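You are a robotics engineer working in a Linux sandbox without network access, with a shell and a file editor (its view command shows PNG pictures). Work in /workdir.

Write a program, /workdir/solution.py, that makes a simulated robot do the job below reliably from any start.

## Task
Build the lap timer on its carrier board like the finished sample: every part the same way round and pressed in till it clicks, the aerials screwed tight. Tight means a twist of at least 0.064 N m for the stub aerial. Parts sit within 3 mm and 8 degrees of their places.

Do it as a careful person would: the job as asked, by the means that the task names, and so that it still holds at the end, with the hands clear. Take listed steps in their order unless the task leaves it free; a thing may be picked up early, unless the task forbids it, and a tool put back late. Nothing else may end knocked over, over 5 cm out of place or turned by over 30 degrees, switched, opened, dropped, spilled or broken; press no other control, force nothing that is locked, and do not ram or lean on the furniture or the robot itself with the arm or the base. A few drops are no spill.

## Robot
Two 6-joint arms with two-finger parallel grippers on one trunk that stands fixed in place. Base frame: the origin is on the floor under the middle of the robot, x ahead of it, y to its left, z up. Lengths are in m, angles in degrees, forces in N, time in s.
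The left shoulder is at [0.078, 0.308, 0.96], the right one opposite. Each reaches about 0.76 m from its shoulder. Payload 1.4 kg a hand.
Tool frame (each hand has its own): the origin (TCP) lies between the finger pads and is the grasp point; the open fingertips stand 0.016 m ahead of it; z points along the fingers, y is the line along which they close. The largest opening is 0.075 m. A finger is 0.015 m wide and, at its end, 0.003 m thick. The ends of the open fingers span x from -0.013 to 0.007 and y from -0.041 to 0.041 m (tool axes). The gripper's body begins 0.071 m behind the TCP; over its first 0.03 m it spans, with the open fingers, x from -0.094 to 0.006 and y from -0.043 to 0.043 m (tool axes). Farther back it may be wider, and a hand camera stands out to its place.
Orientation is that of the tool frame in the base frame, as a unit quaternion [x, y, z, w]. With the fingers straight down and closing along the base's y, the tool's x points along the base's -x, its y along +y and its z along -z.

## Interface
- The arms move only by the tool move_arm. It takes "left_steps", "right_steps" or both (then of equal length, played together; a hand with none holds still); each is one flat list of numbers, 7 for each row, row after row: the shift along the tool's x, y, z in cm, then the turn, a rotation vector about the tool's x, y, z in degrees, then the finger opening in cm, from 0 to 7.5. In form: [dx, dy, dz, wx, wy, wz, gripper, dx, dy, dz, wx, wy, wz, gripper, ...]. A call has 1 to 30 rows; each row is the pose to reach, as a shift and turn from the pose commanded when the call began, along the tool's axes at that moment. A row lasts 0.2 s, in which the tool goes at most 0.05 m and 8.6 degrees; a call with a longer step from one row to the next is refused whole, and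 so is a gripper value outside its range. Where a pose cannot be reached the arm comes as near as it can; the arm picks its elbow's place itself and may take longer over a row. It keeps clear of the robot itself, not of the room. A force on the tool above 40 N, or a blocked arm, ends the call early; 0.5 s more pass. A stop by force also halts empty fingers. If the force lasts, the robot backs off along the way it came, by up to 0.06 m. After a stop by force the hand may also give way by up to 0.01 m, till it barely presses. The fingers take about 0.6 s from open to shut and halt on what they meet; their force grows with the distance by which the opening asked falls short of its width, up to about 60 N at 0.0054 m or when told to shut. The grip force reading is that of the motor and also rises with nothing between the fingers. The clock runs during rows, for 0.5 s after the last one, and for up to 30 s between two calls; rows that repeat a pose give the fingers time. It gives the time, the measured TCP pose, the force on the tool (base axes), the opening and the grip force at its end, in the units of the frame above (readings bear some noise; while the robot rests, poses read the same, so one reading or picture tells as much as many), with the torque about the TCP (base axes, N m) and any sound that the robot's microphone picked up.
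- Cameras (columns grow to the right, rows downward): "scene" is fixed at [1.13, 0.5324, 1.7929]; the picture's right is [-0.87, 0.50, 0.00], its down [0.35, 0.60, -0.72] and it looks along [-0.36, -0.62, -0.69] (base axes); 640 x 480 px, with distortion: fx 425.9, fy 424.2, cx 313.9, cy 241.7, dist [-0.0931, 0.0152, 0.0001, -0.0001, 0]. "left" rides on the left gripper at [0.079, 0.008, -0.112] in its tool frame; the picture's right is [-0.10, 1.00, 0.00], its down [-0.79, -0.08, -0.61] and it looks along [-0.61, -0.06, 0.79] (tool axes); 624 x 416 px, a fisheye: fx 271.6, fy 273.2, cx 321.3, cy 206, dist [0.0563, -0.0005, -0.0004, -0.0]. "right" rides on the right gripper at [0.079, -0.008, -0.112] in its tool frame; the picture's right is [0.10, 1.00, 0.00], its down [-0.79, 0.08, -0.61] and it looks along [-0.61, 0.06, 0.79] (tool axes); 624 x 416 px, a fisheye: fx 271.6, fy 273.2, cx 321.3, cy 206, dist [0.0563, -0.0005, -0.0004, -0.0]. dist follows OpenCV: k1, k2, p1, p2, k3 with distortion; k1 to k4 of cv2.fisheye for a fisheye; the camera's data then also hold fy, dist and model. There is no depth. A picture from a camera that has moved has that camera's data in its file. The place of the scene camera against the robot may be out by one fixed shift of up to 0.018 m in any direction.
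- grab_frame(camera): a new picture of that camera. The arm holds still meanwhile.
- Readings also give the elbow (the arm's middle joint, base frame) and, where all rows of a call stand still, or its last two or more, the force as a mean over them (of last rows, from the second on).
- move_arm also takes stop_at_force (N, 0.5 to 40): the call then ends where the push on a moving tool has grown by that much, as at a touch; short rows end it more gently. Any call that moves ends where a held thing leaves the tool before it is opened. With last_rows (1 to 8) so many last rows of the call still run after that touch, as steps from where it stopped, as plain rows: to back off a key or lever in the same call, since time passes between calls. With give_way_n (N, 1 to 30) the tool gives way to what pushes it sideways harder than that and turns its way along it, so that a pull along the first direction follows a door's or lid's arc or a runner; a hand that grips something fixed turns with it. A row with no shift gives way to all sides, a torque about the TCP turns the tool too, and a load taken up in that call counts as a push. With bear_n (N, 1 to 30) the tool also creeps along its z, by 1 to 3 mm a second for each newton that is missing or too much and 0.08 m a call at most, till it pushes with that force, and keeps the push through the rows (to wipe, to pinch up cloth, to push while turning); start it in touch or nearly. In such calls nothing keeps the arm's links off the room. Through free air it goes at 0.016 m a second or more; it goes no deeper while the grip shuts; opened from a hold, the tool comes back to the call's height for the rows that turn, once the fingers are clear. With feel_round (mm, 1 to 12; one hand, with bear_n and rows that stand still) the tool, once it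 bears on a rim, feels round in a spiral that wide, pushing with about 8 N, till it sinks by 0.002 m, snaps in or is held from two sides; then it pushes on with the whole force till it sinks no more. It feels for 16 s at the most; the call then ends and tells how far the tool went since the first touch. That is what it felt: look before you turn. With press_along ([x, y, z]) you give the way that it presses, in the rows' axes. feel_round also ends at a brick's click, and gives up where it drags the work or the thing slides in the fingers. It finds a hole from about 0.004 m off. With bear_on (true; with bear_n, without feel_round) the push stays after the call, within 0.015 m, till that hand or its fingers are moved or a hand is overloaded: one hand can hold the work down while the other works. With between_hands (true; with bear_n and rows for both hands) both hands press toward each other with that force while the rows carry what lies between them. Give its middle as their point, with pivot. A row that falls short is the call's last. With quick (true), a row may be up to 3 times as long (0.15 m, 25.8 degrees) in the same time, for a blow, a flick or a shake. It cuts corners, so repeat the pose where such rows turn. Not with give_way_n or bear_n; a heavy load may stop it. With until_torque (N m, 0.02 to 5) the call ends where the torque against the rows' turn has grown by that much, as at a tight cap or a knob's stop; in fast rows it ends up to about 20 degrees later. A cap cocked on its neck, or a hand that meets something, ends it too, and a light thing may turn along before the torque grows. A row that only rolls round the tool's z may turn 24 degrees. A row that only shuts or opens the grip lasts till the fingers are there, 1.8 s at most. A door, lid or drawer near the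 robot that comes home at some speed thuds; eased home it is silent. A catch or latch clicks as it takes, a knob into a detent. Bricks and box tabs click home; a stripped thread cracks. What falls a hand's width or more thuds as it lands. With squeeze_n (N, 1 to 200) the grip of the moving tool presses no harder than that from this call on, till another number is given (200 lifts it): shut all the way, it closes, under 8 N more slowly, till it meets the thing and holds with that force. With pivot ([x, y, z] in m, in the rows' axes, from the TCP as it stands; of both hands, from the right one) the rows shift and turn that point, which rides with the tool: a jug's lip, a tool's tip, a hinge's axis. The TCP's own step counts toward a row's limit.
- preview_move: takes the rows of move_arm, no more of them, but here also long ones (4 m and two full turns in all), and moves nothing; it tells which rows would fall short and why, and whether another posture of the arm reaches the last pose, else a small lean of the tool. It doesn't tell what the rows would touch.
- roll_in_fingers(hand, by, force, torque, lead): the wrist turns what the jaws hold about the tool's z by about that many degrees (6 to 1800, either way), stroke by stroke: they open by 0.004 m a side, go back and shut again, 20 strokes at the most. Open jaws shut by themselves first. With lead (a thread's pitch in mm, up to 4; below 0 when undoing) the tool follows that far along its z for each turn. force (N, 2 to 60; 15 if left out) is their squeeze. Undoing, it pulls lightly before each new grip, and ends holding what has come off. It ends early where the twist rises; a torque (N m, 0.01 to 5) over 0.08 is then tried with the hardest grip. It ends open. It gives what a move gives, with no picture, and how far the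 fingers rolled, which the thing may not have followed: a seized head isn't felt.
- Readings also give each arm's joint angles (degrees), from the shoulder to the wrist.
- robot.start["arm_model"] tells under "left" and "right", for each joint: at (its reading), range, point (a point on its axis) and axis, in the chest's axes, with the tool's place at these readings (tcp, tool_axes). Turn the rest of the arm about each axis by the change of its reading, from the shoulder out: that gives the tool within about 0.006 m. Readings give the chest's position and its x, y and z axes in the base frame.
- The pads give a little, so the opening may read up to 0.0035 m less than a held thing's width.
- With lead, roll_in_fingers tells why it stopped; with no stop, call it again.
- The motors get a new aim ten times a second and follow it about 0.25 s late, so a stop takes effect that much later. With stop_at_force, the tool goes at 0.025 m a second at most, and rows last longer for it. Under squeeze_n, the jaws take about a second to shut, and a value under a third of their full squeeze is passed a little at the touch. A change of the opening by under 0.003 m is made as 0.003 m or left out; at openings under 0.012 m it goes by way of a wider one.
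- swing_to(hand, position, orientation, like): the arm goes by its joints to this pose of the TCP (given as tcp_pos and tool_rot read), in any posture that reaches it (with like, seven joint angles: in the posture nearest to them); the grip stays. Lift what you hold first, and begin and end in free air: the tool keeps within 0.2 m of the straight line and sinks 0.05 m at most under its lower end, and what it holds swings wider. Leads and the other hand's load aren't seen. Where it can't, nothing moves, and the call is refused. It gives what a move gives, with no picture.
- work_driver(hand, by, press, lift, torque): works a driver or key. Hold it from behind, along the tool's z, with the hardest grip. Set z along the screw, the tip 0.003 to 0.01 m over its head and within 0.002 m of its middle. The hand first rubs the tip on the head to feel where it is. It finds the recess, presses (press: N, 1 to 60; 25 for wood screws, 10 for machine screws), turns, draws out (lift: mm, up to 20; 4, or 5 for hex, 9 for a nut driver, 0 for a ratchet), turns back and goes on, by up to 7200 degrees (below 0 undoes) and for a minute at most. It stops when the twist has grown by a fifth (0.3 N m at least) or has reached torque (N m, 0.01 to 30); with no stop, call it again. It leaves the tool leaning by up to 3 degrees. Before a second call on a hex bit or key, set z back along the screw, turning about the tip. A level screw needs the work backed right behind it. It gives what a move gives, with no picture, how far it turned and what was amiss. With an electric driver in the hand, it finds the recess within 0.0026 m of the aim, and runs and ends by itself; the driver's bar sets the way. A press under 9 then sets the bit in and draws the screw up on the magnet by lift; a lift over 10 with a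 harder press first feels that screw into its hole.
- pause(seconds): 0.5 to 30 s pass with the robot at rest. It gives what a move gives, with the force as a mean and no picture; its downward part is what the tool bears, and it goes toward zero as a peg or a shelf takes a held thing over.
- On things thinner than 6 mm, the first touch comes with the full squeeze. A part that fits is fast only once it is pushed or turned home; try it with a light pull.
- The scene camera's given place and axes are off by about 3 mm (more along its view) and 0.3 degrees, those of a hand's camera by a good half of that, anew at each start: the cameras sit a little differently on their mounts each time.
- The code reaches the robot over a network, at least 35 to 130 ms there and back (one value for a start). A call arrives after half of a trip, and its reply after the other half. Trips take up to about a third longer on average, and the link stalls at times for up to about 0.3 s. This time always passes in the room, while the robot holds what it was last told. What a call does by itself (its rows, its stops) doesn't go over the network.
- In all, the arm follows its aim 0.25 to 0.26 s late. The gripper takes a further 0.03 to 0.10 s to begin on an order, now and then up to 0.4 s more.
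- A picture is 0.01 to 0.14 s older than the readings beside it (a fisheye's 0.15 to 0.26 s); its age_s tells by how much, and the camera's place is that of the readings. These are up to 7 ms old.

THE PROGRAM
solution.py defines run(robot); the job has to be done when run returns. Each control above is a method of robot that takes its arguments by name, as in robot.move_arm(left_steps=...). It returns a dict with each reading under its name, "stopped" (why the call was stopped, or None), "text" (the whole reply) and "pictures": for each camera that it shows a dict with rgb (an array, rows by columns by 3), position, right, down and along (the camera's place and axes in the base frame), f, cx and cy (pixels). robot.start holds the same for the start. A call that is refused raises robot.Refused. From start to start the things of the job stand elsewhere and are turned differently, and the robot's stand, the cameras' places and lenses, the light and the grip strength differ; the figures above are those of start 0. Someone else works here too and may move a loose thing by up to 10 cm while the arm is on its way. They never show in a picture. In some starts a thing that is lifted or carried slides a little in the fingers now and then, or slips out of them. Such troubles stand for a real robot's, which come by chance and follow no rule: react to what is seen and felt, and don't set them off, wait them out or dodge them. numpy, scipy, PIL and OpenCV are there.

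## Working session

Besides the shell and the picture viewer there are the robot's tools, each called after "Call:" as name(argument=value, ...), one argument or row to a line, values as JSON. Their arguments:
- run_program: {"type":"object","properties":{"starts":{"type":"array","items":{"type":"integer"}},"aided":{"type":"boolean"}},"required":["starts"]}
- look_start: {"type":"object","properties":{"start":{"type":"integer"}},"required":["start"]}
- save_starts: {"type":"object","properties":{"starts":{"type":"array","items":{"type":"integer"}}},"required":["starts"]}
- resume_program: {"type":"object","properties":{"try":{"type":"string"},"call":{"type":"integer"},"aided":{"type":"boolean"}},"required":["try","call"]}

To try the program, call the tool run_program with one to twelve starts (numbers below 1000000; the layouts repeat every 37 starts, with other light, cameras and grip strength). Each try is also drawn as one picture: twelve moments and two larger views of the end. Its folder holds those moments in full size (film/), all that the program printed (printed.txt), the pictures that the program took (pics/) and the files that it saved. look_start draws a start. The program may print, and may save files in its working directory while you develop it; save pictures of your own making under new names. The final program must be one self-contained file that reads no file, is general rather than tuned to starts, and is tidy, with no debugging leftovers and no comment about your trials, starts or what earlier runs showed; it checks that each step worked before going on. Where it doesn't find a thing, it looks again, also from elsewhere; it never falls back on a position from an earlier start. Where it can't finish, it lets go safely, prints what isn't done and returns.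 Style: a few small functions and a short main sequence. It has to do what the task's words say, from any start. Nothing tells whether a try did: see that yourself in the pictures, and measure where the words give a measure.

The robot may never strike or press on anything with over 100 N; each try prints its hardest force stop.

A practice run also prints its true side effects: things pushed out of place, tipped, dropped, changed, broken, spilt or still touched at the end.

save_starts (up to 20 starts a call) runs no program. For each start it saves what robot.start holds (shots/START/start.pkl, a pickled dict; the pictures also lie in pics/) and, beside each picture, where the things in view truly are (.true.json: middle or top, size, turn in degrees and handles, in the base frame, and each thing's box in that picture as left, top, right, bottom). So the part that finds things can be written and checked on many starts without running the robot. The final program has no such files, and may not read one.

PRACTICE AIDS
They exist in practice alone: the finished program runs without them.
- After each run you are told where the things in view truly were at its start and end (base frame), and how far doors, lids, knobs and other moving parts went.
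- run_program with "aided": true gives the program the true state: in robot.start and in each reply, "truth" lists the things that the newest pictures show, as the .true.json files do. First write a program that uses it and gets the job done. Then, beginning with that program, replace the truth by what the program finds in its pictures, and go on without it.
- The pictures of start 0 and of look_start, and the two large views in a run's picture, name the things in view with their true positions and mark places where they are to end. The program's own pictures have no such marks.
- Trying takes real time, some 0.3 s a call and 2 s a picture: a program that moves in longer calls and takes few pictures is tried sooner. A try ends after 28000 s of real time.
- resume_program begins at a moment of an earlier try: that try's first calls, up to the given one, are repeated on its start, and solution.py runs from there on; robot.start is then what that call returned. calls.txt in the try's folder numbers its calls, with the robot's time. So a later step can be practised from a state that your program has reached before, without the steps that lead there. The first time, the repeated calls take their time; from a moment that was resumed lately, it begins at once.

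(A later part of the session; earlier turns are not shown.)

View /workdir/v/m.png

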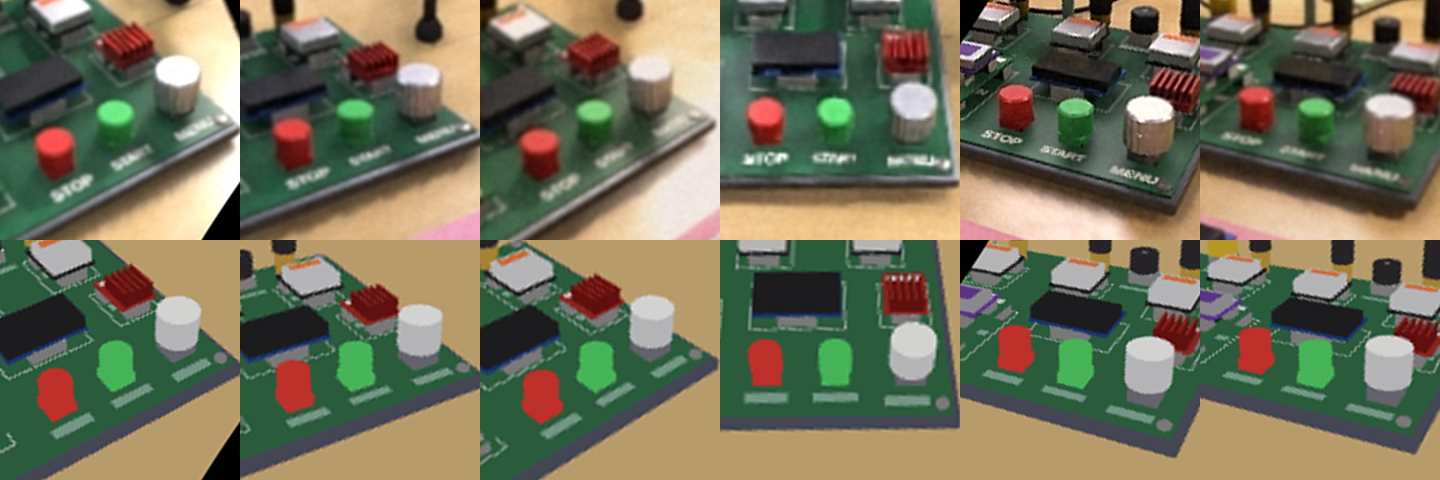

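```bash
cd /workdir && ls && wc -l src/*.py dev/*.py && cat src/a_geometry.py src/b_models.py
```

```text
__pycache__
ba.py
bmodel.py
boards.json
build.py
common_dev.py
core.py
dev
dl.py
dv.py
ev.py
fits.pkl
lib.py
mont.py
old
pics
pm0.py
runs
sh.py
shots
solution.py
src
start0
survey.pkl
t1.py
t2.py
t3.py
t4.py
t5.py
v
vis.py
  111 src/a_geometry.py
  140 src/b_models.py
  253 src/c_vision.py
  231 src/d_detect.py
  287 src/e_arm.py
   31 dev/hooks.py
   10 dev/survey.py
 1063 total
"""Builds the lap timer on its carrier board.

Lengths are in mm and angles in degrees. Poses are 4 x 4 matrices in the carrier's frame:
x away from the robot, y to its left, z up from the top of the carrier's circuit board.
"""
from dataclasses import dataclass, field

import cv2
import numpy as np
from scipy.ndimage import map_coordinates
from scipy.optimize import least_squares
from scipy.spatial import ConvexHull
from scipy.spatial.transform import Rotation

cv2.setNumThreads(1)
inv, norm, F32 = np.linalg.inv, np.linalg.norm, np.float32


class Trouble(Exception):
    """A step did not work."""


# ---------------------------------------------------------------- poses and convex solids

def at(x=0.0, y=0.0, z=0.0):
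    """A shift. Arrays give a stack of poses."""
    shift = np.stack(np.broadcast_arrays(x, y, z), -1)
    pose = np.tile(np.eye(4), shift.shape[:-1] + (1, 1))
    pose[..., :3, 3] = shift
    return pose


def turn(axis, angle):
    """A turn about 'x', 'y' or 'z'. Arrays give a stack of poses."""
    a, b = {'x': (1, 2), 'y': (2, 0), 'z': (0, 1)}[axis]
    angle = np.radians(angle)
    pose = np.tile(np.eye(4), np.shape(angle) + (1, 1))
    pose[..., a, a] = pose[..., b, b] = np.cos(angle)
    pose[..., b, a] = np.sin(angle)
    pose[..., a, b] = -np.sin(angle)
    return pose


def frame(axes, origin):
    pose = at(*origin)
    pose[:3, :3] = axes
    return pose


def step(change):
    """The pose of a shift and a rotation vector."""
    return frame(Rotation.from_rotvec(change[3:], degrees=True).as_matrix(), change[:3])


def gap(a, b):
    """The shift and rotation vector that lead from pose a to pose b, in the axes of a."""
    d = inv(a) @ b
    return np.concatenate([d[..., :3, 3], Rotation.from_matrix(d[..., :3, :3]).as_rotvec(degrees=True)], -1)


def put(pose, points):
    return np.asarray(points) @ pose[:3, :3].T + pose[:3, 3]


def origin(pose):
    return pose[..., :3, 3]


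@dataclass(eq=False)
class Solid:
    """The points p with normals @ p <= offsets; each face has a colour."""
    normals: np.ndarray
    offsets: np.ndarray
    corners: np.ndarray
    colours: np.ndarray


def moved(pose, solids):
    turned = [s.normals @ pose[:3, :3].T for s in solids]
    return [Solid(n, s.offsets + n @ origin(pose), put(pose, s.corners), s.colours) for s, n in zip(solids, turned)]


def prism(outline, low, high, side, top=None, bottom=None):
    edges = np.roll(outline, -1, 0) - outline
    out = edges[:, ::-1] * [1, -1] / norm(edges, axis=1, keepdims=True)
    normals = np.r_[[[0, 0, 1], [0, 0, -1]], np.pad(out, ((0, 0), (0, 1)))]
    offsets = np.r_[high, -low, (out * outline).sum(1)]
    if np.abs(edges).max() > 30:  # long edges bulge in a fisheye picture
        outline = np.concatenate([outline + edges * share for share in np.arange(0, 1, .1)])
    corners = np.concatenate([np.c_[outline, np.full(len(outline), z)] for z in (low, high)])
    return Solid(normals, offsets, corners, np.array([top or side, bottom or side] + [side] * len(out), F32))


def box(x, y, length, width, *rest, **colours):
    return prism(np.array([[1, 1], [-1, 1], [-1, -1], [1, -1]]) * [length / 2, width / 2] + [x, y], *rest, **colours)


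def rod(x, y, diameter, *rest, sides=16, **colours):
    angles = (np.arange(sides) + .5) * 2 * np.pi / sides
    return prism(np.c_[np.cos(angles), np.sin(angles)] * diameter / 2 + [x, y], *rest, **colours)


def hull(points, colour):
    planes = np.unique(ConvexHull(points).equations.round(5), axis=0)
    return Solid(planes[:, :3], -planes[:, 3], np.array(points), np.array([colour] * len(planes), F32))


def corners(solids):
    return np.concatenate([s.corners for s in solids])


# ---------------------------------------------------------------- the carrier, the bench, the parts, the hand

BLACK, DARK, GREY, SILVER, WHITE = (28, 28, 30), (38, 36, 38), (120, 120, 120), (180, 180, 182), (195, 195, 196)
RED, GREEN, GOLD, BOARD = (190, 48, 42), (70, 180, 86), (165, 130, 52), (42, 92, 60)
ORANGE, YELLOW, BRICK, MAROON = (204, 106, 55), (182, 150, 38), (135, 38, 30), (95, 16, 14)
PURPLE, NAVY, BLUE, STEEL = (88, 52, 135), (28, 52, 115), (66, 132, 175), (138, 136, 142)
WOOD, PINK, PLANK = (183, 155, 106), (197, 140, 158), (173, 149, 116)
CARRIER_HEIGHT = 767.6
BENCH = -7.6
ROWS = (-81, -27, 27, 81)


def socket(x, y, length, width, low=0.0):
    walls = [box(x + s * (length - 1.5) / 2, y, 1.5, width, low, low + 6.8, GREY, WHITE) for s in (1, -1)]
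    walls += [box(x, y + s * (width - 1.5) / 2, length - 3, 1.5, low, low + 6.8, GREY, WHITE) for s in (1, -1)]
    for wall in walls:
        wall.colours[wall.normals[:, :2] @ (wall.corners.mean(0)[:2] - [x, y]) < -.5] = 74
    return walls + [box(x, y, length - 1.5, width - 1.5, low, low + .3, (45, 45, 45))]


def legend(x, y, length, width, colour=(115, 150, 132)):
    return [box(x, y, length, width, 0, .05, colour)]


def bay(x, y, length, width, spacing, far, near):
    """The two sockets of a module and the print round them."""
    solids = socket(x + spacing, y, 8.05, far + 3.6) + socket(x - spacing, y, 8.05, near + 3.6)
    for s in (1, -1):
        solids += legend(x + s * (length + 3) / 2, y, .6, width + 3, WHITE)
        solids += legend(x, y + s * (width + 3) / 2, length + 3, .6, WHITE)
    return solids + legend(x, y, 4.5, min(width - 3, 29))


def carrier():
    solids = [box(0, 0, 140.6, 219.6, -2, 0, BOARD), box(0, 0, 146.3, 225.6, BENCH, -2, (68, 70, 84))]
    for y in ROWS:
        solids += bay(30, y, 28, 24, 10, 18, 11)
        solids += [rod(58, y, 11, 0, 5.9, GOLD, sides=6), rod(58, y, 5.5, 0, 10.8, GOLD, sides=10)]
    solids += bay(-32, 4, 48, 22, 19, 16, 10) + bay(-10, -44, 26, 40, 9, 26, 14) + bay(-10, -93, 24, 20, 8, 15, 9)
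    solids += socket(58, 54, 12.6, 14.6) + socket(58, -54, 13.6, 13.6)
    for y, colour in ((-32, RED), (-61, GREEN)):
        solids += [box(-50, y, 11.8, 11.8, 0, 4.8, colour), rod(-50, y, 3.9, 0, 8.5, DARK, sides=8)]
    solids += [box(-50, -93, 12.8, 12.8, 0, 6.7, (100, 98, 108)), rod(-50, -93, 6, 0, 16, GREY, sides=10)]
    for x in (-14, -50):
        solids += [box(x, 68, 19, 72, 0, 1.8, DARK), box(x, 33.6, 19, 3.2, 0, 13.8, DARK, RED),
                   box(x, 102.4, 19, 3.2, 0, 13.8, DARK),
                   box(x, 53.2, 2.3, 9.6, 0, 1.9, RED), box(x, 53.2, 9.6, 2.3, 0, 1.9, RED)]
        solids += [box(x + a, 68 + b, 2.7, 7.6, 0, 10.8, DARK) for a in (10.9, -10.9) for b in (23.7, -23.7)]
    solids += [rod(x, y, 6, 0, 1.5, GREY, sides=8) for x in (66, -66) for y in (105.5, -105.5)]
    for words in ((45, 54, 4, 15), (45, -54, 3.5, 19), (-62, -32, 5, 18), (-62, -61, 4.5, 19), (-64, -91, 5, 19),
                  (-66, 67, 4.5, 52)):
        solids += legend(*words)
    return solids


def module(length, width, spacing, far, near, colour, strip):
    """A module's two headers, its board and its white strip, which marks the +x end."""
    x, along, across = strip
    return [box(spacing, 0, 4.5, far, 0, 6.4, BLACK), box(-spacing, 0, 4.5, near, 0, 6.4, BLACK),
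            box(0, 0, length, width, 6.4, 8, colour), box(x, 0, along, across, 6.4, 8.2, WHITE)]


@dataclass(eq=False)
class Kind:
    """A sort of part. Its origin is the middle of its underside; a cell's is its minus end."""
    name: str
    solids: list
    seats: list       # its poses on the finished board
    size: tuple
    symmetry: int     # how many turns about z look and fit alike
    holds: tuple      # heights at which it may be gripped
    floor: float      # how low the fingertips may reach on it when it goes in
    rim: float        # how far over its seat it rests when it misses
    round: bool = True


LOGGER_SOCKETS = socket(8, 0, 8.05, 17.7, 8.1) + socket(-8, 0, 8.05, 11.7, 8.1)
FINS = [box(-3, y * 3.53, 17.2, 1.15, 8, 16, MAROON, BRICK) for y in range(-2, 3)]
RECEIVER = Kind('video receiver', module(28, 24, 10, 18, 11, BLACK, (11.66, 3.3, 20))
                + [box(-2.05, 0, 21.3, 22.1, 8, 15, SILVER), box(4.4, 0, 5, 17, 8, 15.1, ORANGE)],
                [at(30, y) for y in ROWS], (28, 24, 15), 1, (10,), 1.5, 6.8, False)
PROCESSOR = Kind('processor', module(48, 22, 19, 16, 10, BOARD, (19, 4.15, 16.4)) + LOGGER_SOCKETS
                 + [box(-20.1, 0, 6.8, 8.3, 8, 10.8, STEEL), box(.4, 0, 8.7, 8.7, 8, 9, BLACK)],
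                 [at(-32, 4)], (48, 22, 14.9), 1, (9,), 1.5, 6.8, False)
LOGGER = Kind('logger', module(24, 22, 8, 15, 9, PURPLE, (9.3, 3.3, 18.7))
              + [box(-2.16, 0, 16.5, 20.8, 8, 13, STEEL), box(-2, 0, 11, 13.1, 8, 13.1, PURPLE)],
              [at(-32, 4, 8.1)], (24, 22, 13), 1, (10,), 1.5, 6.8, False)
DISPLAY = Kind('display', module(26, 40, 9, 26, 14, NAVY, (10.6, 3.1, 28.5)) + [box(-2.3, 0, 20, 38.9, 8, 14, BLACK)],
               [at(-10, -44)], (26, 40, 14), 1, (10,), 1.5, 6.8, False)
POWER = Kind('power module', module(24, 20, 8, 15, 9, BRICK, (9.1, 3.3, 16.6)) + FINS + [box(-3, 0, 17.2, 14, 8, 10, MAROON)],
             [at(-10, -93)], (24, 20, 16), 1, (10,), 1.5, 6.8, False)
BUZZER = Kind('buzzer', [box(0, 0, 10, 10, 0, 6.8, BLACK), rod(0, 0, 16, 6.8, 17, DARK), rod(0, 0, 3.3, 7, 17.1, GREY)],
              [at(58, -54)], (16, 16, 17), 4, (13.5,), 7.2, 6.8)
FUSE = Kind('fuse', [box(0, 0, 9, 11, 0, 6.8, DARK), box(0, 0, 12, 14, 6.8, 20, YELLOW)],
            [at(58, 54)], (12, 14, 20), 2, (15,), 7.2, 6.8, False)
CELL = Kind('cell', [rod(0, 0, 18, 0, 53.9, BLUE), rod(0, 0, 18.1, 53.9, 64.2, RED), rod(0, 0, 7, 60, 65.5, SILVER)],
            [at(x, 100.5, 10.8) @ turn('x', 90) for x in (-14, -50)], (18, 18, 65), 24, (32.5,), -99, 12)
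AERIAL = Kind('stub aerial', [rod(0, 0, 11.4, 0, 8.15, GOLD), rod(0, 0, 5.5, -.1, 5, BLACK),
                              rod(0, 0, 13, 8.15, 47.6, DARK), rod(0, 0, 7.5, 40, 50, DARK)],
              [at(58, y, 5.9) for y in ROWS], (13, 13, 50), 24, (26, 37), 10, 4.9)
STOP_CAP, START_CAP = (Kind(name, [rod(0, 0, 14, 0, 11, colour), rod(0, 0, 4.4, -.1, 5, BLACK)],
                            [at(-50, y, 4.8)], (14, 14, 11), 24, (7.5,), -1, 3.7)
                       for name, colour, y in (('red key cap', RED, -32), ('green key cap', GREEN, -61)))
KNOB = Kind('menu knob', [rod(0, 0, 19, 0, 15, SILVER, (210, 210, 208)), rod(0, 0, 6.5, -.1, 5, BLACK)],
            [at(-50, -93, 8)], (19, 19, 15), 24, (9,), -1, 8)
KINDS = (FUSE, BUZZER, AERIAL, RECEIVER, POWER, DISPLAY, PROCESSOR, LOGGER, CELL, KNOB, START_CAP, STOP_CAP)


def kit_tray():
    solids = [box(-38, 234, 200, 166, BENCH, 2.4, PLANK)] + [rod(42, y, 5, 0, 8.4, SILVER) for y in (168, 212, 256, 300)]
    for x in (-16, -68):
        solids += [box(x, 234, 18.5, 64, 0, 4.4, PLANK)]
        solids += [box(x + a, 234 + b, 2.6, 8, 0, 13.4, PLANK) for a in (10.7, -10.7) for b in (24, -24)]
    return solids


CARRIER = carrier()
TABLE = box(20.5, -176, 400, 1050, -30, BENCH, (90, 60, 45), WOOD)
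MAT = box(-76.7, -285, 125, 270, BENCH, -1.6, PINK)
TRAY = kit_tray()
SAMPLE = moved(at(96.4, -298.2), CARRIER + [s for k in KINDS for seat in k.seats for s in moved(seat, k.solids)])
SIGN = [rod(168, -143, 72, BENCH, 2, DARK), box(170, -143, 30, 110, BENCH, 130, DARK)]
SCALE, DRONE = box(180, 250, 172, 152, BENCH, 8, DARK), box(200, -520, 190, 170, BENCH, 90, DARK)
FIXTURES = CARRIER + SAMPLE + SIGN + [SCALE, DRONE]

# Cross-sections of a finger from tip to root: tool z, front x, back x, thickness.
FINGER = np.array([(16, 5, -6, 3), (-13, 6.6, -30.7, 7), (-38, 7, -55, 17), (-48, 7, -95, 23), (-71, 7, -95, 24)])


def finger_rings(opening, side):
    return np.array([[(x, side * (opening / 2 + y), z) for x, y in ((front, .4), (front, t), (back, t), (back, .5))]
                     for z, front, back, t in FINGER])


def hand_solids(opening):
    rings = [finger_rings(opening, side) for side in (1, -1)]
    pieces = [hull(np.r_[r[i], r[i + 1]], DARK) for i in range(len(FINGER) - 1) for r in rings]
    return pieces + [box(-44, 0, 100, 86, -101, -69, DARK)]
```

```bash
cd /workdir && cat src/c_vision.py src/d_detect.py
```

```text
# ---------------------------------------------------------------- drawing solids and fitting them to pictures

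def blur(image, sigma):
    return cv2.GaussianBlur(image, (0, 0), sigma)


def grow(image, pixels):
    return cv2.dilate(image, cv2.getStructuringElement(cv2.MORPH_ELLIPSE, (2 * pixels + 1,) * 2))


def mean4(samples):
    return (samples[:, :, 0] + samples[:, :, 1] + samples[:, :, 2] + samples[:, :, 3]) * F32(.25)


class Lens:
    """A hand's fisheye, with four sample rays through each pixel."""

    def __init__(self, picture):
        self.focal = np.array([picture['f'], picture['fy']])
        self.centre = np.array([picture['cx'], picture['cy']])
        self.dist = picture['dist']
        self.size = np.array(picture['rgb'].shape[1::-1])
        pixels = np.stack(np.meshgrid(*map(np.arange, self.size)), -1)
        samples = pixels[:, :, None] + np.array([[-1, -3], [3, -1], [1, 3], [-3, 1]]) / 8
        self.rays = np.ascontiguousarray(np.moveaxis(self.ray(samples), -1, 0), F32)
        self.lit = norm((pixels - self.centre) / self.focal, axis=-1) < 1.15

    def bend(self, angle):
        return angle * np.polyval([*self.dist[3::-1], 1], angle ** 2)

    def pixel(self, points):
        off = np.hypot(points[..., 0], points[..., 1]) + 1e-9
        return points[..., :2] * (self.bend(np.arctan2(off, points[..., 2])) / off)[..., None] * self.focal + self.centre

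    def ray(self, pixels):
        flat = (pixels - self.centre) / self.focal
        off = norm(flat, axis=-1, keepdims=True) + 1e-12
        angles = np.linspace(0, 1.6, 3000)
        angle = np.interp(off, self.bend(angles), angles)
        return np.concatenate([flat / off * np.sin(angle), np.cos(angle)], -1)

    def window(self, points, pad):
        pixels = self.pixel(points)
        low = np.clip(pixels.min(0) - pad, 0, self.size - 8).astype(int)
        high = np.clip(pixels.max(0) + pad, low + 8, self.size).astype(int)
        return np.s_[low[1]:high[1], low[0]:high[0]]


class Drawing:
    """Bodies, each (solids, pose in the camera's frame), as a lens sees them within a window."""

    def __init__(self, lens, bodies, window):
        self.rays = lens.rays[(slice(None), *window)]
        self.face = np.zeros(self.rays.shape[1:], np.int32)
        self.nearness = np.zeros(self.rays.shape[1:], F32)
        faces, count = [np.array([[-1, *WOOD, 0, 0, 0]])], 1
        for body, (solids, pose) in enumerate(bodies):
            eye = origin(inv(pose))
            pixels = lens.pixel(put(pose, corners(solids))) - [window[1].start, window[0].start]
            firsts = np.cumsum([0] + [len(s.corners) for s in solids[:-1]])
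            lows = np.maximum(np.minimum.reduceat(pixels, firsts) - 1, 0).astype(int)
            highs = np.minimum(np.maximum.reduceat(pixels, firsts) + 2.5, self.face.shape[1::-1]).astype(int)
            for solid, (left, top), (right, bottom) in zip(solids, lows, highs):
                if right > left and bottom > top:
                    self.cast(solid.normals @ pose[:3, :3].T, solid.offsets - solid.normals @ eye,
                              np.s_[top:bottom, left:right], count)
                count += len(solid.offsets)
            colours = np.concatenate([s.colours for s in solids])
            faces.append(np.c_[np.full(len(colours), body), colours, np.concatenate([s.normals for s in solids])])
        faces = np.concatenate(faces)
        self.body, self.colours, self.normals = faces[:, 0], faces[:, 1:4].astype(F32), faces[:, 4:]

    def cast(self, normals, distances, part, first):
        front = np.flatnonzero(distances < 0)
        if len(front):
            cuts = (normals / distances[:, None]).astype(F32) @ self.rays[(slice(None), *part)].reshape(3, -1)
            entry, nearness = cuts[front].min(0), self.nearness[part]
            hit = (entry > cuts[distances >= 0].max(0)) & (entry > nearness.ravel())
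            nearness[hit.reshape(nearness.shape)] = entry[hit]
            self.face[part][hit.reshape(nearness.shape)] = first + front[cuts[front][:, hit].argmin(0)]

    def paint(self, image, usable, sigma, palette):
        """The drawing in the colours that suit the picture: one for each sort of face, shaded on large ones."""
        sorts = np.unique(np.c_[self.body, self.colours, np.round(self.normals * 1.4)], axis=0, return_inverse=True)[1]
        sort = sorts.ravel()[self.face]
        if palette is None:
            palette = np.zeros((sorts.max() + 1, 3), F32)
            palette[sorts.ravel()] = self.colours
            inside, outside = usable & (sort.min(2) > 0), usable & (sort.max(2) == 0)
            if inside.any():
                palette *= np.clip(image[inside].mean(0) / mean4(palette[sort])[inside].mean(0), .6, 1.8).mean()
            if outside.any():
                palette[0] = np.median(image[outside], 0)
        seen = sort[usable].ravel()
        counts = np.bincount(seen, minlength=len(palette))
        covers = [blur(mean4((sort == k).astype(F32)), sigma) for k in sorted({0, *np.flatnonzero(counts > 12000)})]

        def painted():
            drawn = blur(mean4(palette[sort]), sigma)
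            rest = image - drawn
            for cover in covers:
                pure = cover ** 4 * usable
                drawn += (cover / (blur(pure, 5 * sigma) + .01))[..., None] * blur(rest * pure[..., None], 5 * sigma)
            return drawn

        rest = np.clip(image - painted(), -50, 50)[usable]
        sums = np.stack([np.bincount(seen, np.repeat(rest[:, c], 4), len(palette)) for c in range(3)], 1)
        palette = palette + (sums / (counts[:, None] + 20)).astype(F32)
        return painted(), palette


@dataclass
class View:
    """A hand camera's picture with the camera's pose, the jaws' opening and the joints' readings."""
    rgb: np.ndarray
    lens: Lens
    camera: np.ndarray
    mount: np.ndarray
    opening: float
    joints: np.ndarray

    def __post_init__(self):
        self.hand = hand_solids(self.opening)
        self.clear = self.beside(self.hand)
        self.beyond_tips = self.beside(self.hand[4:])

    def beside(self, solids):
        """The pixels that these pieces of the hand leave free."""
        hidden = np.zeros(self.rgb.shape[:2], np.uint8)
        for solid in solids:
            outline = self.lens.pixel(put(inv(self.mount), solid.corners)).round().astype(np.int32)
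            cv2.fillConvexPoly(hidden, cv2.convexHull(outline), 1)
        hidden[int(self.lens.pixel(put(inv(self.mount), [6, 0, -66]))[1]):] = 1
        return (grow(hidden, 3) == 0) & self.lens.lit

    @property
    def tool(self):
        return self.camera @ inv(self.mount)

    def pixel(self, points):
        return self.lens.pixel(put(inv(self.camera), points))


def edge_equations(view, bodies, sigma, palette, usable):
    """Normal equations for the step of the first body that brings its drawn edges onto the picture's."""
    solids, pose = bodies[0]
    window = view.lens.window(put(pose, corners(solids)), 8)
    drawing, usable = Drawing(view.lens, bodies, window), usable[window]
    image = blur(view.rgb[window].astype(F32), np.sqrt(sigma ** 2 - .45))
    drawn, palette = drawing.paint(image, usable, sigma, palette)
    body = drawing.body[drawing.face]
    own, other = (cv2.dilate(np.where(mine, drawing.nearness, 0).max(2), None, iterations=int(sigma + more))
                  for mine, more in ((body == 0, .6), (body > 0, 1.2)))
    slope = np.stack([cv2.Sobel(drawn, -1, a, 1 - a, scale=1 / 8) for a in (1, 0)], -1)
    edge = usable & (own > other * .985) & ((slope ** 2).sum((2, 3)) > 9)
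    if edge.sum() < 20:
        return np.zeros((6, 6)), np.zeros(6), palette, 0.0
    points = put(inv(pose), drawing.rays[:, edge].mean(2).T / own[edge][:, None])
    pixels = view.lens.pixel(put(pose, points))
    flow = np.stack([view.lens.pixel(put(pose @ step(d), points)) - pixels for d in np.eye(6) * 1e-3], -1) * 1e3
    rest = image - drawn
    trust = 1 / (1 + blur((rest ** 2).sum(2), 1.5)[edge] / 500)
    weight = trust / (60 * sigma)
    rows = (slope[edge] @ flow * weight[:, None, None]).reshape(-1, 6)
    return rows.T @ rows, -rows.T @ (rest[edge] * weight[:, None]).ravel(), palette, float((trust ** 2).mean())


def align(view, solids, pose, prior, others=(), sigmas=(2, 2, 1.3, 1.3, .9, .9, .9)):
    """Refines a body's pose. The prior is the guess's inverse covariance, in the body's axes.

    Gives the pose, the information that the picture adds and how well the edges agree (0 to 1).
    """
    eye, guess, palette = inv(view.camera), pose, None
    others = [(view.hand[:4], inv(view.mount))] + [(s, eye @ p) for s, p in others]
    for sigma in sigmas:
        matrix, pull, palette, agreement = edge_equations(view, [(solids, eye @ pose), *others], sigma, palette,
                                                          view.beyond_tips)
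        pose = pose @ step(np.linalg.solve(matrix + prior, pull + prior @ gap(pose, guess)))
    return pose, matrix, agreement


def spread(*deviations):
    return np.diag(1 / np.array(deviations, float) ** 2)


def match_patches(view, solids, reach, size):
    """Corrects the camera's pose roughly by seeking patches of the drawn solids. Gives how many agree."""
    lens, pose = view.lens, inv(view.camera)
    window = lens.window(put(pose, corners(solids)), 4)
    drawing = Drawing(lens, [(solids, pose)], window)
    drawn = blur(mean4(drawing.colours[drawing.face]), 1.2)
    image = cv2.copyMakeBorder(blur(view.rgb.astype(F32), 1), *[reach] * 4, cv2.BORDER_REPLICATE)
    drawn, image = drawn - blur(drawn, 5), (image - blur(image, 5))[window[0].start:, window[1].start:]
    points, pixels = [], []
    for y in range(0, drawn.shape[0] - size + 1, size // 2):
        for x in range(0, drawn.shape[1] - size + 1, size // 2):
            patch, middle = np.s_[y:y + size, x:x + size], (y + size // 2, x + size // 2)
            if drawing.face[middle].min() and view.clear[window][patch].mean() > .85 and drawn[patch].std() > 8:
                field_of_search = image[y:y + size + 2 * reach, x:x + size + 2 * reach]
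                _, best, _, place = cv2.minMaxLoc(cv2.matchTemplate(field_of_search, drawn[patch], cv2.TM_CCOEFF_NORMED))
                pixel = np.array([window[1].start + middle[1], window[0].start + middle[0]])
                if best > .45:
                    points.append(put(view.camera, lens.ray(pixel) / drawing.nearness[middle].mean()))
                    pixels.append(pixel + place - reach)
    if len(points) < 5:
        return 0

    def misses(change):
        return lens.pixel(put(pose @ step(change), points)) - pixels

    change = np.zeros(6)
    for scale in (reach / 4, 1.5):
        change = least_squares(lambda c: np.r_[misses(c).ravel(), c * np.repeat([.07, .3], 3)], change,
                               loss='cauchy', f_scale=scale).x
    view.camera = inv(pose @ step(change))
    return int((norm(misses(change), axis=1) < 2.5).sum())


def register(view, solids, others=(), reaches=(20,)):
    """Fixes the camera's pose by the carrier in its picture. Gives the fit's information, or None."""
    before = view.camera
    if min(match_patches(view, solids, reach, 24 + reach // 3) for reach in reaches) < 12:
        view.camera = before
        return None
    others = [(s, view.camera @ inv(before) @ p) for s, p in others]
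    pose, information, _ = align(view, solids, np.eye(4), spread(20, 20, 20, 5, 5, 5), others, (1.5, 1.1, .9, .9))
    view.camera = inv(pose) @ view.camera
    return information


def finger_offset(view, mount):
    """Where the TCP is in the camera's frame, from the edges of the open fingers."""
    grey, eye = blur(view.rgb.astype(F32).mean(2), .7), inv(mount)
    z, across, rows = np.arange(14, -37, -2.), np.arange(-9, 9.01, .1), []
    front, back, thick = (np.interp(-z, -FINGER[:, 0], column) for column in FINGER.T[1:])
    for side in (1, -1):
        outer = np.c_[front, side * (view.opening / 2 + thick), z]
        inner = np.c_[back, np.full(len(z), side * (view.opening / 2 + .5)), z][:11]
        for edge, way in ((put(eye, outer), side), (put(eye, inner), -side)):
            pixels = view.lens.pixel(edge)
            normal = np.gradient(pixels, axis=0)[:, ::-1] * [1, -1]
            normal *= np.sign(normal[:, :1]) * way / norm(normal, axis=1, keepdims=True)
            lines = pixels[:, None] + normal[:, None] * across[:, None]
            shade = map_coordinates(grey, [lines[..., 1], lines[..., 0]])
            rise = (shade[:, 10:] - shade[:, :-10]) / (shade[:, :-10] + 20)
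            rise *= np.minimum.accumulate(shade, 1)[:, :-10] < 70
            flow = [((view.lens.pixel(edge + d) - pixels) * normal).sum(1) * 10 for d in np.eye(3) * .1]
            rows.append(np.stack([across[5:-5][rise.argmax(1)], *flow], 1) * np.clip(rise.max(1) / .4, 0, 1)[:, None])
    rows = np.concatenate(rows)
    fit = least_squares(lambda x: np.r_[rows[:, 1:] @ x - rows[:, 0], x * .15], np.zeros(3), loss='cauchy', f_scale=.4)
    return origin(eye) + fit.x


# ---------------------------------------------------------------- finding loose parts

PITCH = 1.5  # mm between the samples of a patch
SIDE_LIGHT = (.72, .66, .6)
MAP_START, MAP_SIZE = np.array([-340, -800]), (600, 1400)


@dataclass(eq=False)
class Part:
    kind: Kind
    pose: np.ndarray
    quality: float = 1.0
    refused: list = field(default_factory=list)  # hand poses that did not get hold of it

    @property
    def middle(self):
        return put(self.pose, [0, 0, self.kind.size[2] / 2])

    @property
    def solids(self):
        return moved(self.pose, self.kind.solids)


def height_map(solids, ground=None):
    """The height of the solids over each square millimetre."""
    heights = np.full(MAP_SIZE, -200, F32) if ground is None else ground.copy()
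    for solid in solids:
        low = np.clip(np.floor(solid.corners.min(0)[:2]) - MAP_START, 0, MAP_SIZE).astype(int)
        high = np.clip(np.ceil(solid.corners.max(0)[:2]) + 1 - MAP_START, 0, MAP_SIZE).astype(int)
        x, y = np.ogrid[low[0]:high[0], low[1]:high[1]]
        top, bottom = np.inf, -np.inf
        for (a, b, c), offset in zip(solid.normals, solid.offsets):
            level = (offset - a * (x + MAP_START[0]) - b * (y + MAP_START[1])) / (c if abs(c) > 1e-6 else 1e-6)
            top, bottom = (top, np.maximum(bottom, level)) if c < -1e-6 else (np.minimum(top, level), bottom)
        cells = heights[low[0]:high[0], low[1]:high[1]]
        np.maximum(cells, np.where(top >= bottom, top, -200), out=cells)
    return heights


def height_at(heights, points):
    rows, columns = (np.clip(points[..., i] - (MAP_START[i] - .5), 0, MAP_SIZE[i] - 1).astype(int) for i in (0, 1))
    return heights[rows, columns]


def rests(kind):
    """The ways in which a part can lie on a level top, the usual ones first."""
    sides = [turn('y', 90) @ turn('z', spin) for spin in ((0,) if kind.round else (0, 90, 180, 270)[:4 // kind.symmetry])]
    ways = [np.eye(4), turn('y', 180), *sides]
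    if kind in (CELL, AERIAL):
        ways = [sides[0], ways[0]]
    ways = [way @ at(z=-kind.size[2] / 2) for way in ways]
    return [at(z=-put(way, corners(kind.solids))[:, 2].min()) @ way for way in ways]


def tones(rgb):
    """Brightness and two colour differences, all logarithmic."""
    return np.log(np.asarray(rgb, F32) + 15) @ np.array([[.33, .9, .45], [.34, -.9, .45], [.33, 0, -.9]], F32)


def unlike(seen, colour, darker, brighter):
    """Under 1 where a tone could be this colour in some light."""
    strength = norm(colour[1:]) + 1e-6
    along = seen[..., 1:] @ colour[1:] / strength - strength
    across = seen[..., 1:] @ (colour[:0:-1] * [1, -1]) / strength
    light = seen[..., 0] - colour[0]
    off = np.maximum(np.maximum(-light - darker, light - brighter), 0)
    return (along / (.25 + .45 * strength)) ** 2 + (across / (.25 + .15 * strength)) ** 2 + (off / .45) ** 2


def outlines(kind, turns, plane, steps):
    """A part in each orientation as seen square to a plane: twice the colour's number, plus one if it faces up."""
    to_part = (np.swapaxes(turns[:, :3, :3], 1, 2) @ plane[:3, :3]).astype(F32)
    grid = np.stack(np.broadcast_arrays(steps, steps[:, None], 1), -1).astype(F32)
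    shape = (len(turns), len(steps), len(steps))
    depth, face, colours = np.full(shape, np.inf, F32), np.full(shape, -1, np.int8), {}
    for solid in moved(at(z=-kind.size[2] / 2), kind.solids):
        outline = solid.corners @ to_part[..., :2]
        inside = (steps >= outline.min(1)[..., None]) & (steps <= outline.max(1)[..., None])
        which, row, column = np.nonzero(inside[:, 1, :, None] & inside[:, 0, None])
        normals = (solid.normals @ to_part + 1e-6).astype(F32).T
        slope = normals[2][:, which]
        cuts = (solid.offsets.astype(F32)[:, None] - normals[0][:, which] * grid[row, column, 0]
                - normals[1][:, which] * grid[row, column, 1]) / slope
        entries = np.where(slope < 0, cuts, -np.inf)
        entry = entries.max(0)
        hit = (entry < np.where(slope < 0, np.inf, cuts).min(0)) & (entry < depth[which, row, column])
        numbers = [2 * colours.setdefault(tuple(colour), len(colours)) for colour in solid.colours]
        looks, place = numbers + (turns[:, 2, :3] @ solid.normals.T > .5), (which[hit], row[hit], column[hit])
        depth[place], face[place] = entry[hit], looks[which[hit], entries[:, hit].argmax(0)]
    return face, list(colours)


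class Scan:
    """A picture parted into bench and things, in which parts are sought one after the other."""

    def __init__(self, view, tray, ground, held=()):
        self.view, self.ground = view, ground
        eye = inv(view.camera)
        tops = ([TABLE], [MAT], tray)
        bodies = [(solids, eye) for solids in (*tops, FIXTURES)] + [(part.solids, eye) for part in held]
        drawing = Drawing(view.lens, bodies, np.s_[0:view.lens.size[1], 0:view.lens.size[0]])
        body = drawing.body[drawing.face[:, :, 0]]
        self.points = put(view.camera, np.moveaxis(drawing.rays[..., 0], 0, -1) / (drawing.nearness[..., :1] + 1e-6))
        self.known = view.clear & (grow(np.uint8((body < 0) | (body > 2)), 1) == 0)
        image = blur(view.rgb.astype(F32), .6)
        areas = [(self.known & (body == i), colour) for i, colour in enumerate((WOOD, PINK, PLANK))]
        areas = [(area, colour, np.median(image[area], 0)) for area, colour in areas if area.sum() > 300]
        gain = np.average([usual / colour for _, colour, usual in areas] + [np.ones(3)], 0,
                          [area.sum() for area, _, _ in areas] + [1])
        self.tones = tones(image / gain)
        self.thing = self.known.astype(F32)
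        for area, _, usual in areas:
            near = grow(np.uint8(area), 4) > 0
            self.thing[near] = np.minimum(self.thing, self.unlike_top(area, tones(usual / gain)))[near]
        self.taken = np.zeros_like(self.thing)

    def unlike_top(self, area, usual):
        """How much each pixel differs from this top as it looks nearby, in glare or in shade."""
        shaded = unlike(self.tones, usual, .5, .2) * 4
        plain = area * (shaded < .6)
        for _ in range(5):
            weight = (plain * area).astype(F32)
            local = (blur(self.tones * weight[..., None], 5) + usual * 1e-3) / (blur(weight, 5) + 1e-3)[..., None]
            differs = (((self.tones - local) / [.28, .16, .2]) ** 2).sum(2)
            plain = (differs < .3) | (shaded < .3)
        return np.minimum(np.minimum(differs, shaded), 1)

    def patch(self, point):
        """Samples the picture on a plane through the point that faces the camera."""
        along = point - origin(self.view.camera)
        across = np.cross(along, [.01, 0, 1])
        axes = np.stack([across, np.cross(along, across), along], 1)
        self.plane = frame(axes / norm(axes, axis=0), point)
        steps = np.arange(-36, 37) * PITCH
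        grid = put(self.plane, np.stack(np.broadcast_arrays(steps, steps[:, None], 0), -1))
        pixels = self.view.pixel(grid).astype(F32)
        seen, thing, known, taken = (cv2.remap(image.astype(F32), pixels, None, cv2.INTER_LINEAR)
                                     for image in (self.tones, self.thing, self.known, self.taken))
        self.sample, self.gains = (seen, thing, known, taken), {}

    def gain(self, colour, upward):
        """What each sample of the patch says for a face of this colour."""
        if (colour, upward) not in self.gains:
            seen, thing, known, taken = self.sample
            misfit = np.minimum(unlike(seen, tones(np.multiply(colour, 1 if upward else SIDE_LIGHT)), .2, .2), 1)
            self.gains[colour, upward] = (thing - .8 * misfit) * known * (1 - taken) - .3 * taken - .05 * (1 - known)
        return self.gains[colour, upward]

    def match(self, kind, turns, reach):
        """For each of a part's orientations its best score in the patch, its shift there and its area."""
        half = int(norm(kind.size) / 2 / PITCH)
        reach = min(reach, 36 - half)
        steps = np.arange(-half, half + 1) * PITCH
        face, looks = outlines(kind, turns, self.plane, steps)
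        scores, edge = 0, 36 - half - reach
        for index in np.unique(face)[1:]:
            gain = self.gain(looks[index // 2], index % 2)[edge:73 - edge, edge:73 - edge].astype(F32)
            used = (face == index).any(0)
            shifted = np.lib.stride_tricks.sliding_window_view(gain, (2 * reach + 1,) * 2)[used]
            scores = scores + (face[:, used] == index).astype(F32) @ shifted.reshape(len(shifted), -1)
        shifts = (np.stack(np.divmod(scores.argmax(1), 2 * reach + 1)[::-1], 1) - reach) * PITCH
        return scores.max(1), shifts, (face >= 0).sum((1, 2))

    def rest_on_ground(self, kind, attitude, shift):
        """The pose in which the part lies on the ground, on the line of sight through this shift."""
        eye, middle = origin(self.view.camera), put(self.plane, [*shift, 0])
        points = put(attitude, corners(kind.solids) - [0, 0, kind.size[2] / 2])
        for _ in range(2):
            under = np.maximum(height_at(self.ground, middle + points * [.6, .6, 1]), BENCH)
            level = attitude[2, :3].max() > .995 or attitude[2, :3].min() < -.995
            height = (np.median(under) if level else under.min()) - points[:, 2].min()
            middle = eye + (middle - eye) * (height - eye[2]) / (middle[2] - eye[2])
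        return at(*middle) @ attitude @ at(z=-kind.size[2] / 2)

    def guesses(self, kind):
        """The likeliest few orientations of a part in the patch: (score, orientation, shift)."""
        yaws = turn('z', np.arange(0, 360, 20))
        ways = [frame(way[:3, :3], (0, 0, 0)) for way in rests(kind)]
        turns = [(yaws[:len(yaws) // kind.symmetry + 1] if abs(way[2, 2]) > .5 else yaws) @ way for way in ways]
        odds = np.concatenate([np.full(len(t), 1 if i == 0 or kind.round or kind is FUSE else .9) for i, t in enumerate(turns)])
        turns = np.concatenate(turns)
        scores, shifts, _ = self.match(kind, turns, 12 if max(kind.size) > 30 else 8)
        return [(scores[i] * odds[i], turns[i], shifts[i]) for i in np.argsort(-scores * odds)[:3]]

    def polish(self, kind, attitude, shift):
        """Turns and tilts a guess to its best score. Gives the score and the part."""
        self.patch(self.rest_on_ground(kind, attitude, shift)[:3] @ [0, 0, kind.size[2] / 2, 1])
        start, up = attitude, attitude[2, :3]
        for size in (16, 10, 10, 6, 3):
            turns = np.array([start] + [turn(axis, size * way) @ attitude for axis in 'zxy' for way in (1, -1)] + [attitude])
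            scores, shifts, areas = self.match(kind, turns, 3)
            tilts = np.degrees(np.arccos(np.clip(turns[:, 2, :3] @ up, -1, 1)))
            scores = scores - areas * (.015 * (tilts > 1) + .0012 * tilts)
            best = scores.argmax()
            attitude = turns[best]
        return scores[best], Part(kind, self.rest_on_ground(kind, attitude, shifts[best]), scores[best] / areas[best])

    def best_part(self, point, kinds):
        self.patch(point)
        plane = self.plane
        guesses = sorted(((*guess, kind) for kind in kinds for guess in self.guesses(kind)), key=lambda g: -g[0])
        results = []
        for score, attitude, shift, kind in guesses[:6]:
            if score > max(.75 * guesses[0][0], 15):
                self.plane = plane
                results.append(self.polish(kind, attitude, shift))
        return max(results, key=lambda r: r[0])[1] if results else None

    def parts(self, kinds, centre, radius):
        """All parts of these kinds that lie within the radius."""
        x, y = self.points[..., 0], self.points[..., 1]
        open_ground = (np.hypot(x - centre[0], y - centre[1]) < radius) & (x < 130) & (y > -640)
        sigma = 4.5 * self.view.lens.focal[0] / norm(centre - origin(self.view.camera))
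        found = []
        for _ in range(30):
            heat = blur(self.thing * (1 - self.taken), sigma) * open_ground
            peak = np.unravel_index(heat.argmax(), heat.shape)
            if heat[peak] < .4:
                break
            sight = self.points[peak] - origin(self.view.camera)
            part = self.best_part(self.points[peak] + sight * 7 / sight[2], kinds)
            if part and part.quality > .35:
                outline = cv2.convexHull(self.view.pixel(corners(part.solids)).round().astype(np.int32))
                cv2.fillConvexPoly(self.taken, outline, 1)
                found.append(part)
                if self.taken[peak]:
                    continue
            open_ground &= norm(self.points - self.points[peak], axis=-1) > 9
        return found
```

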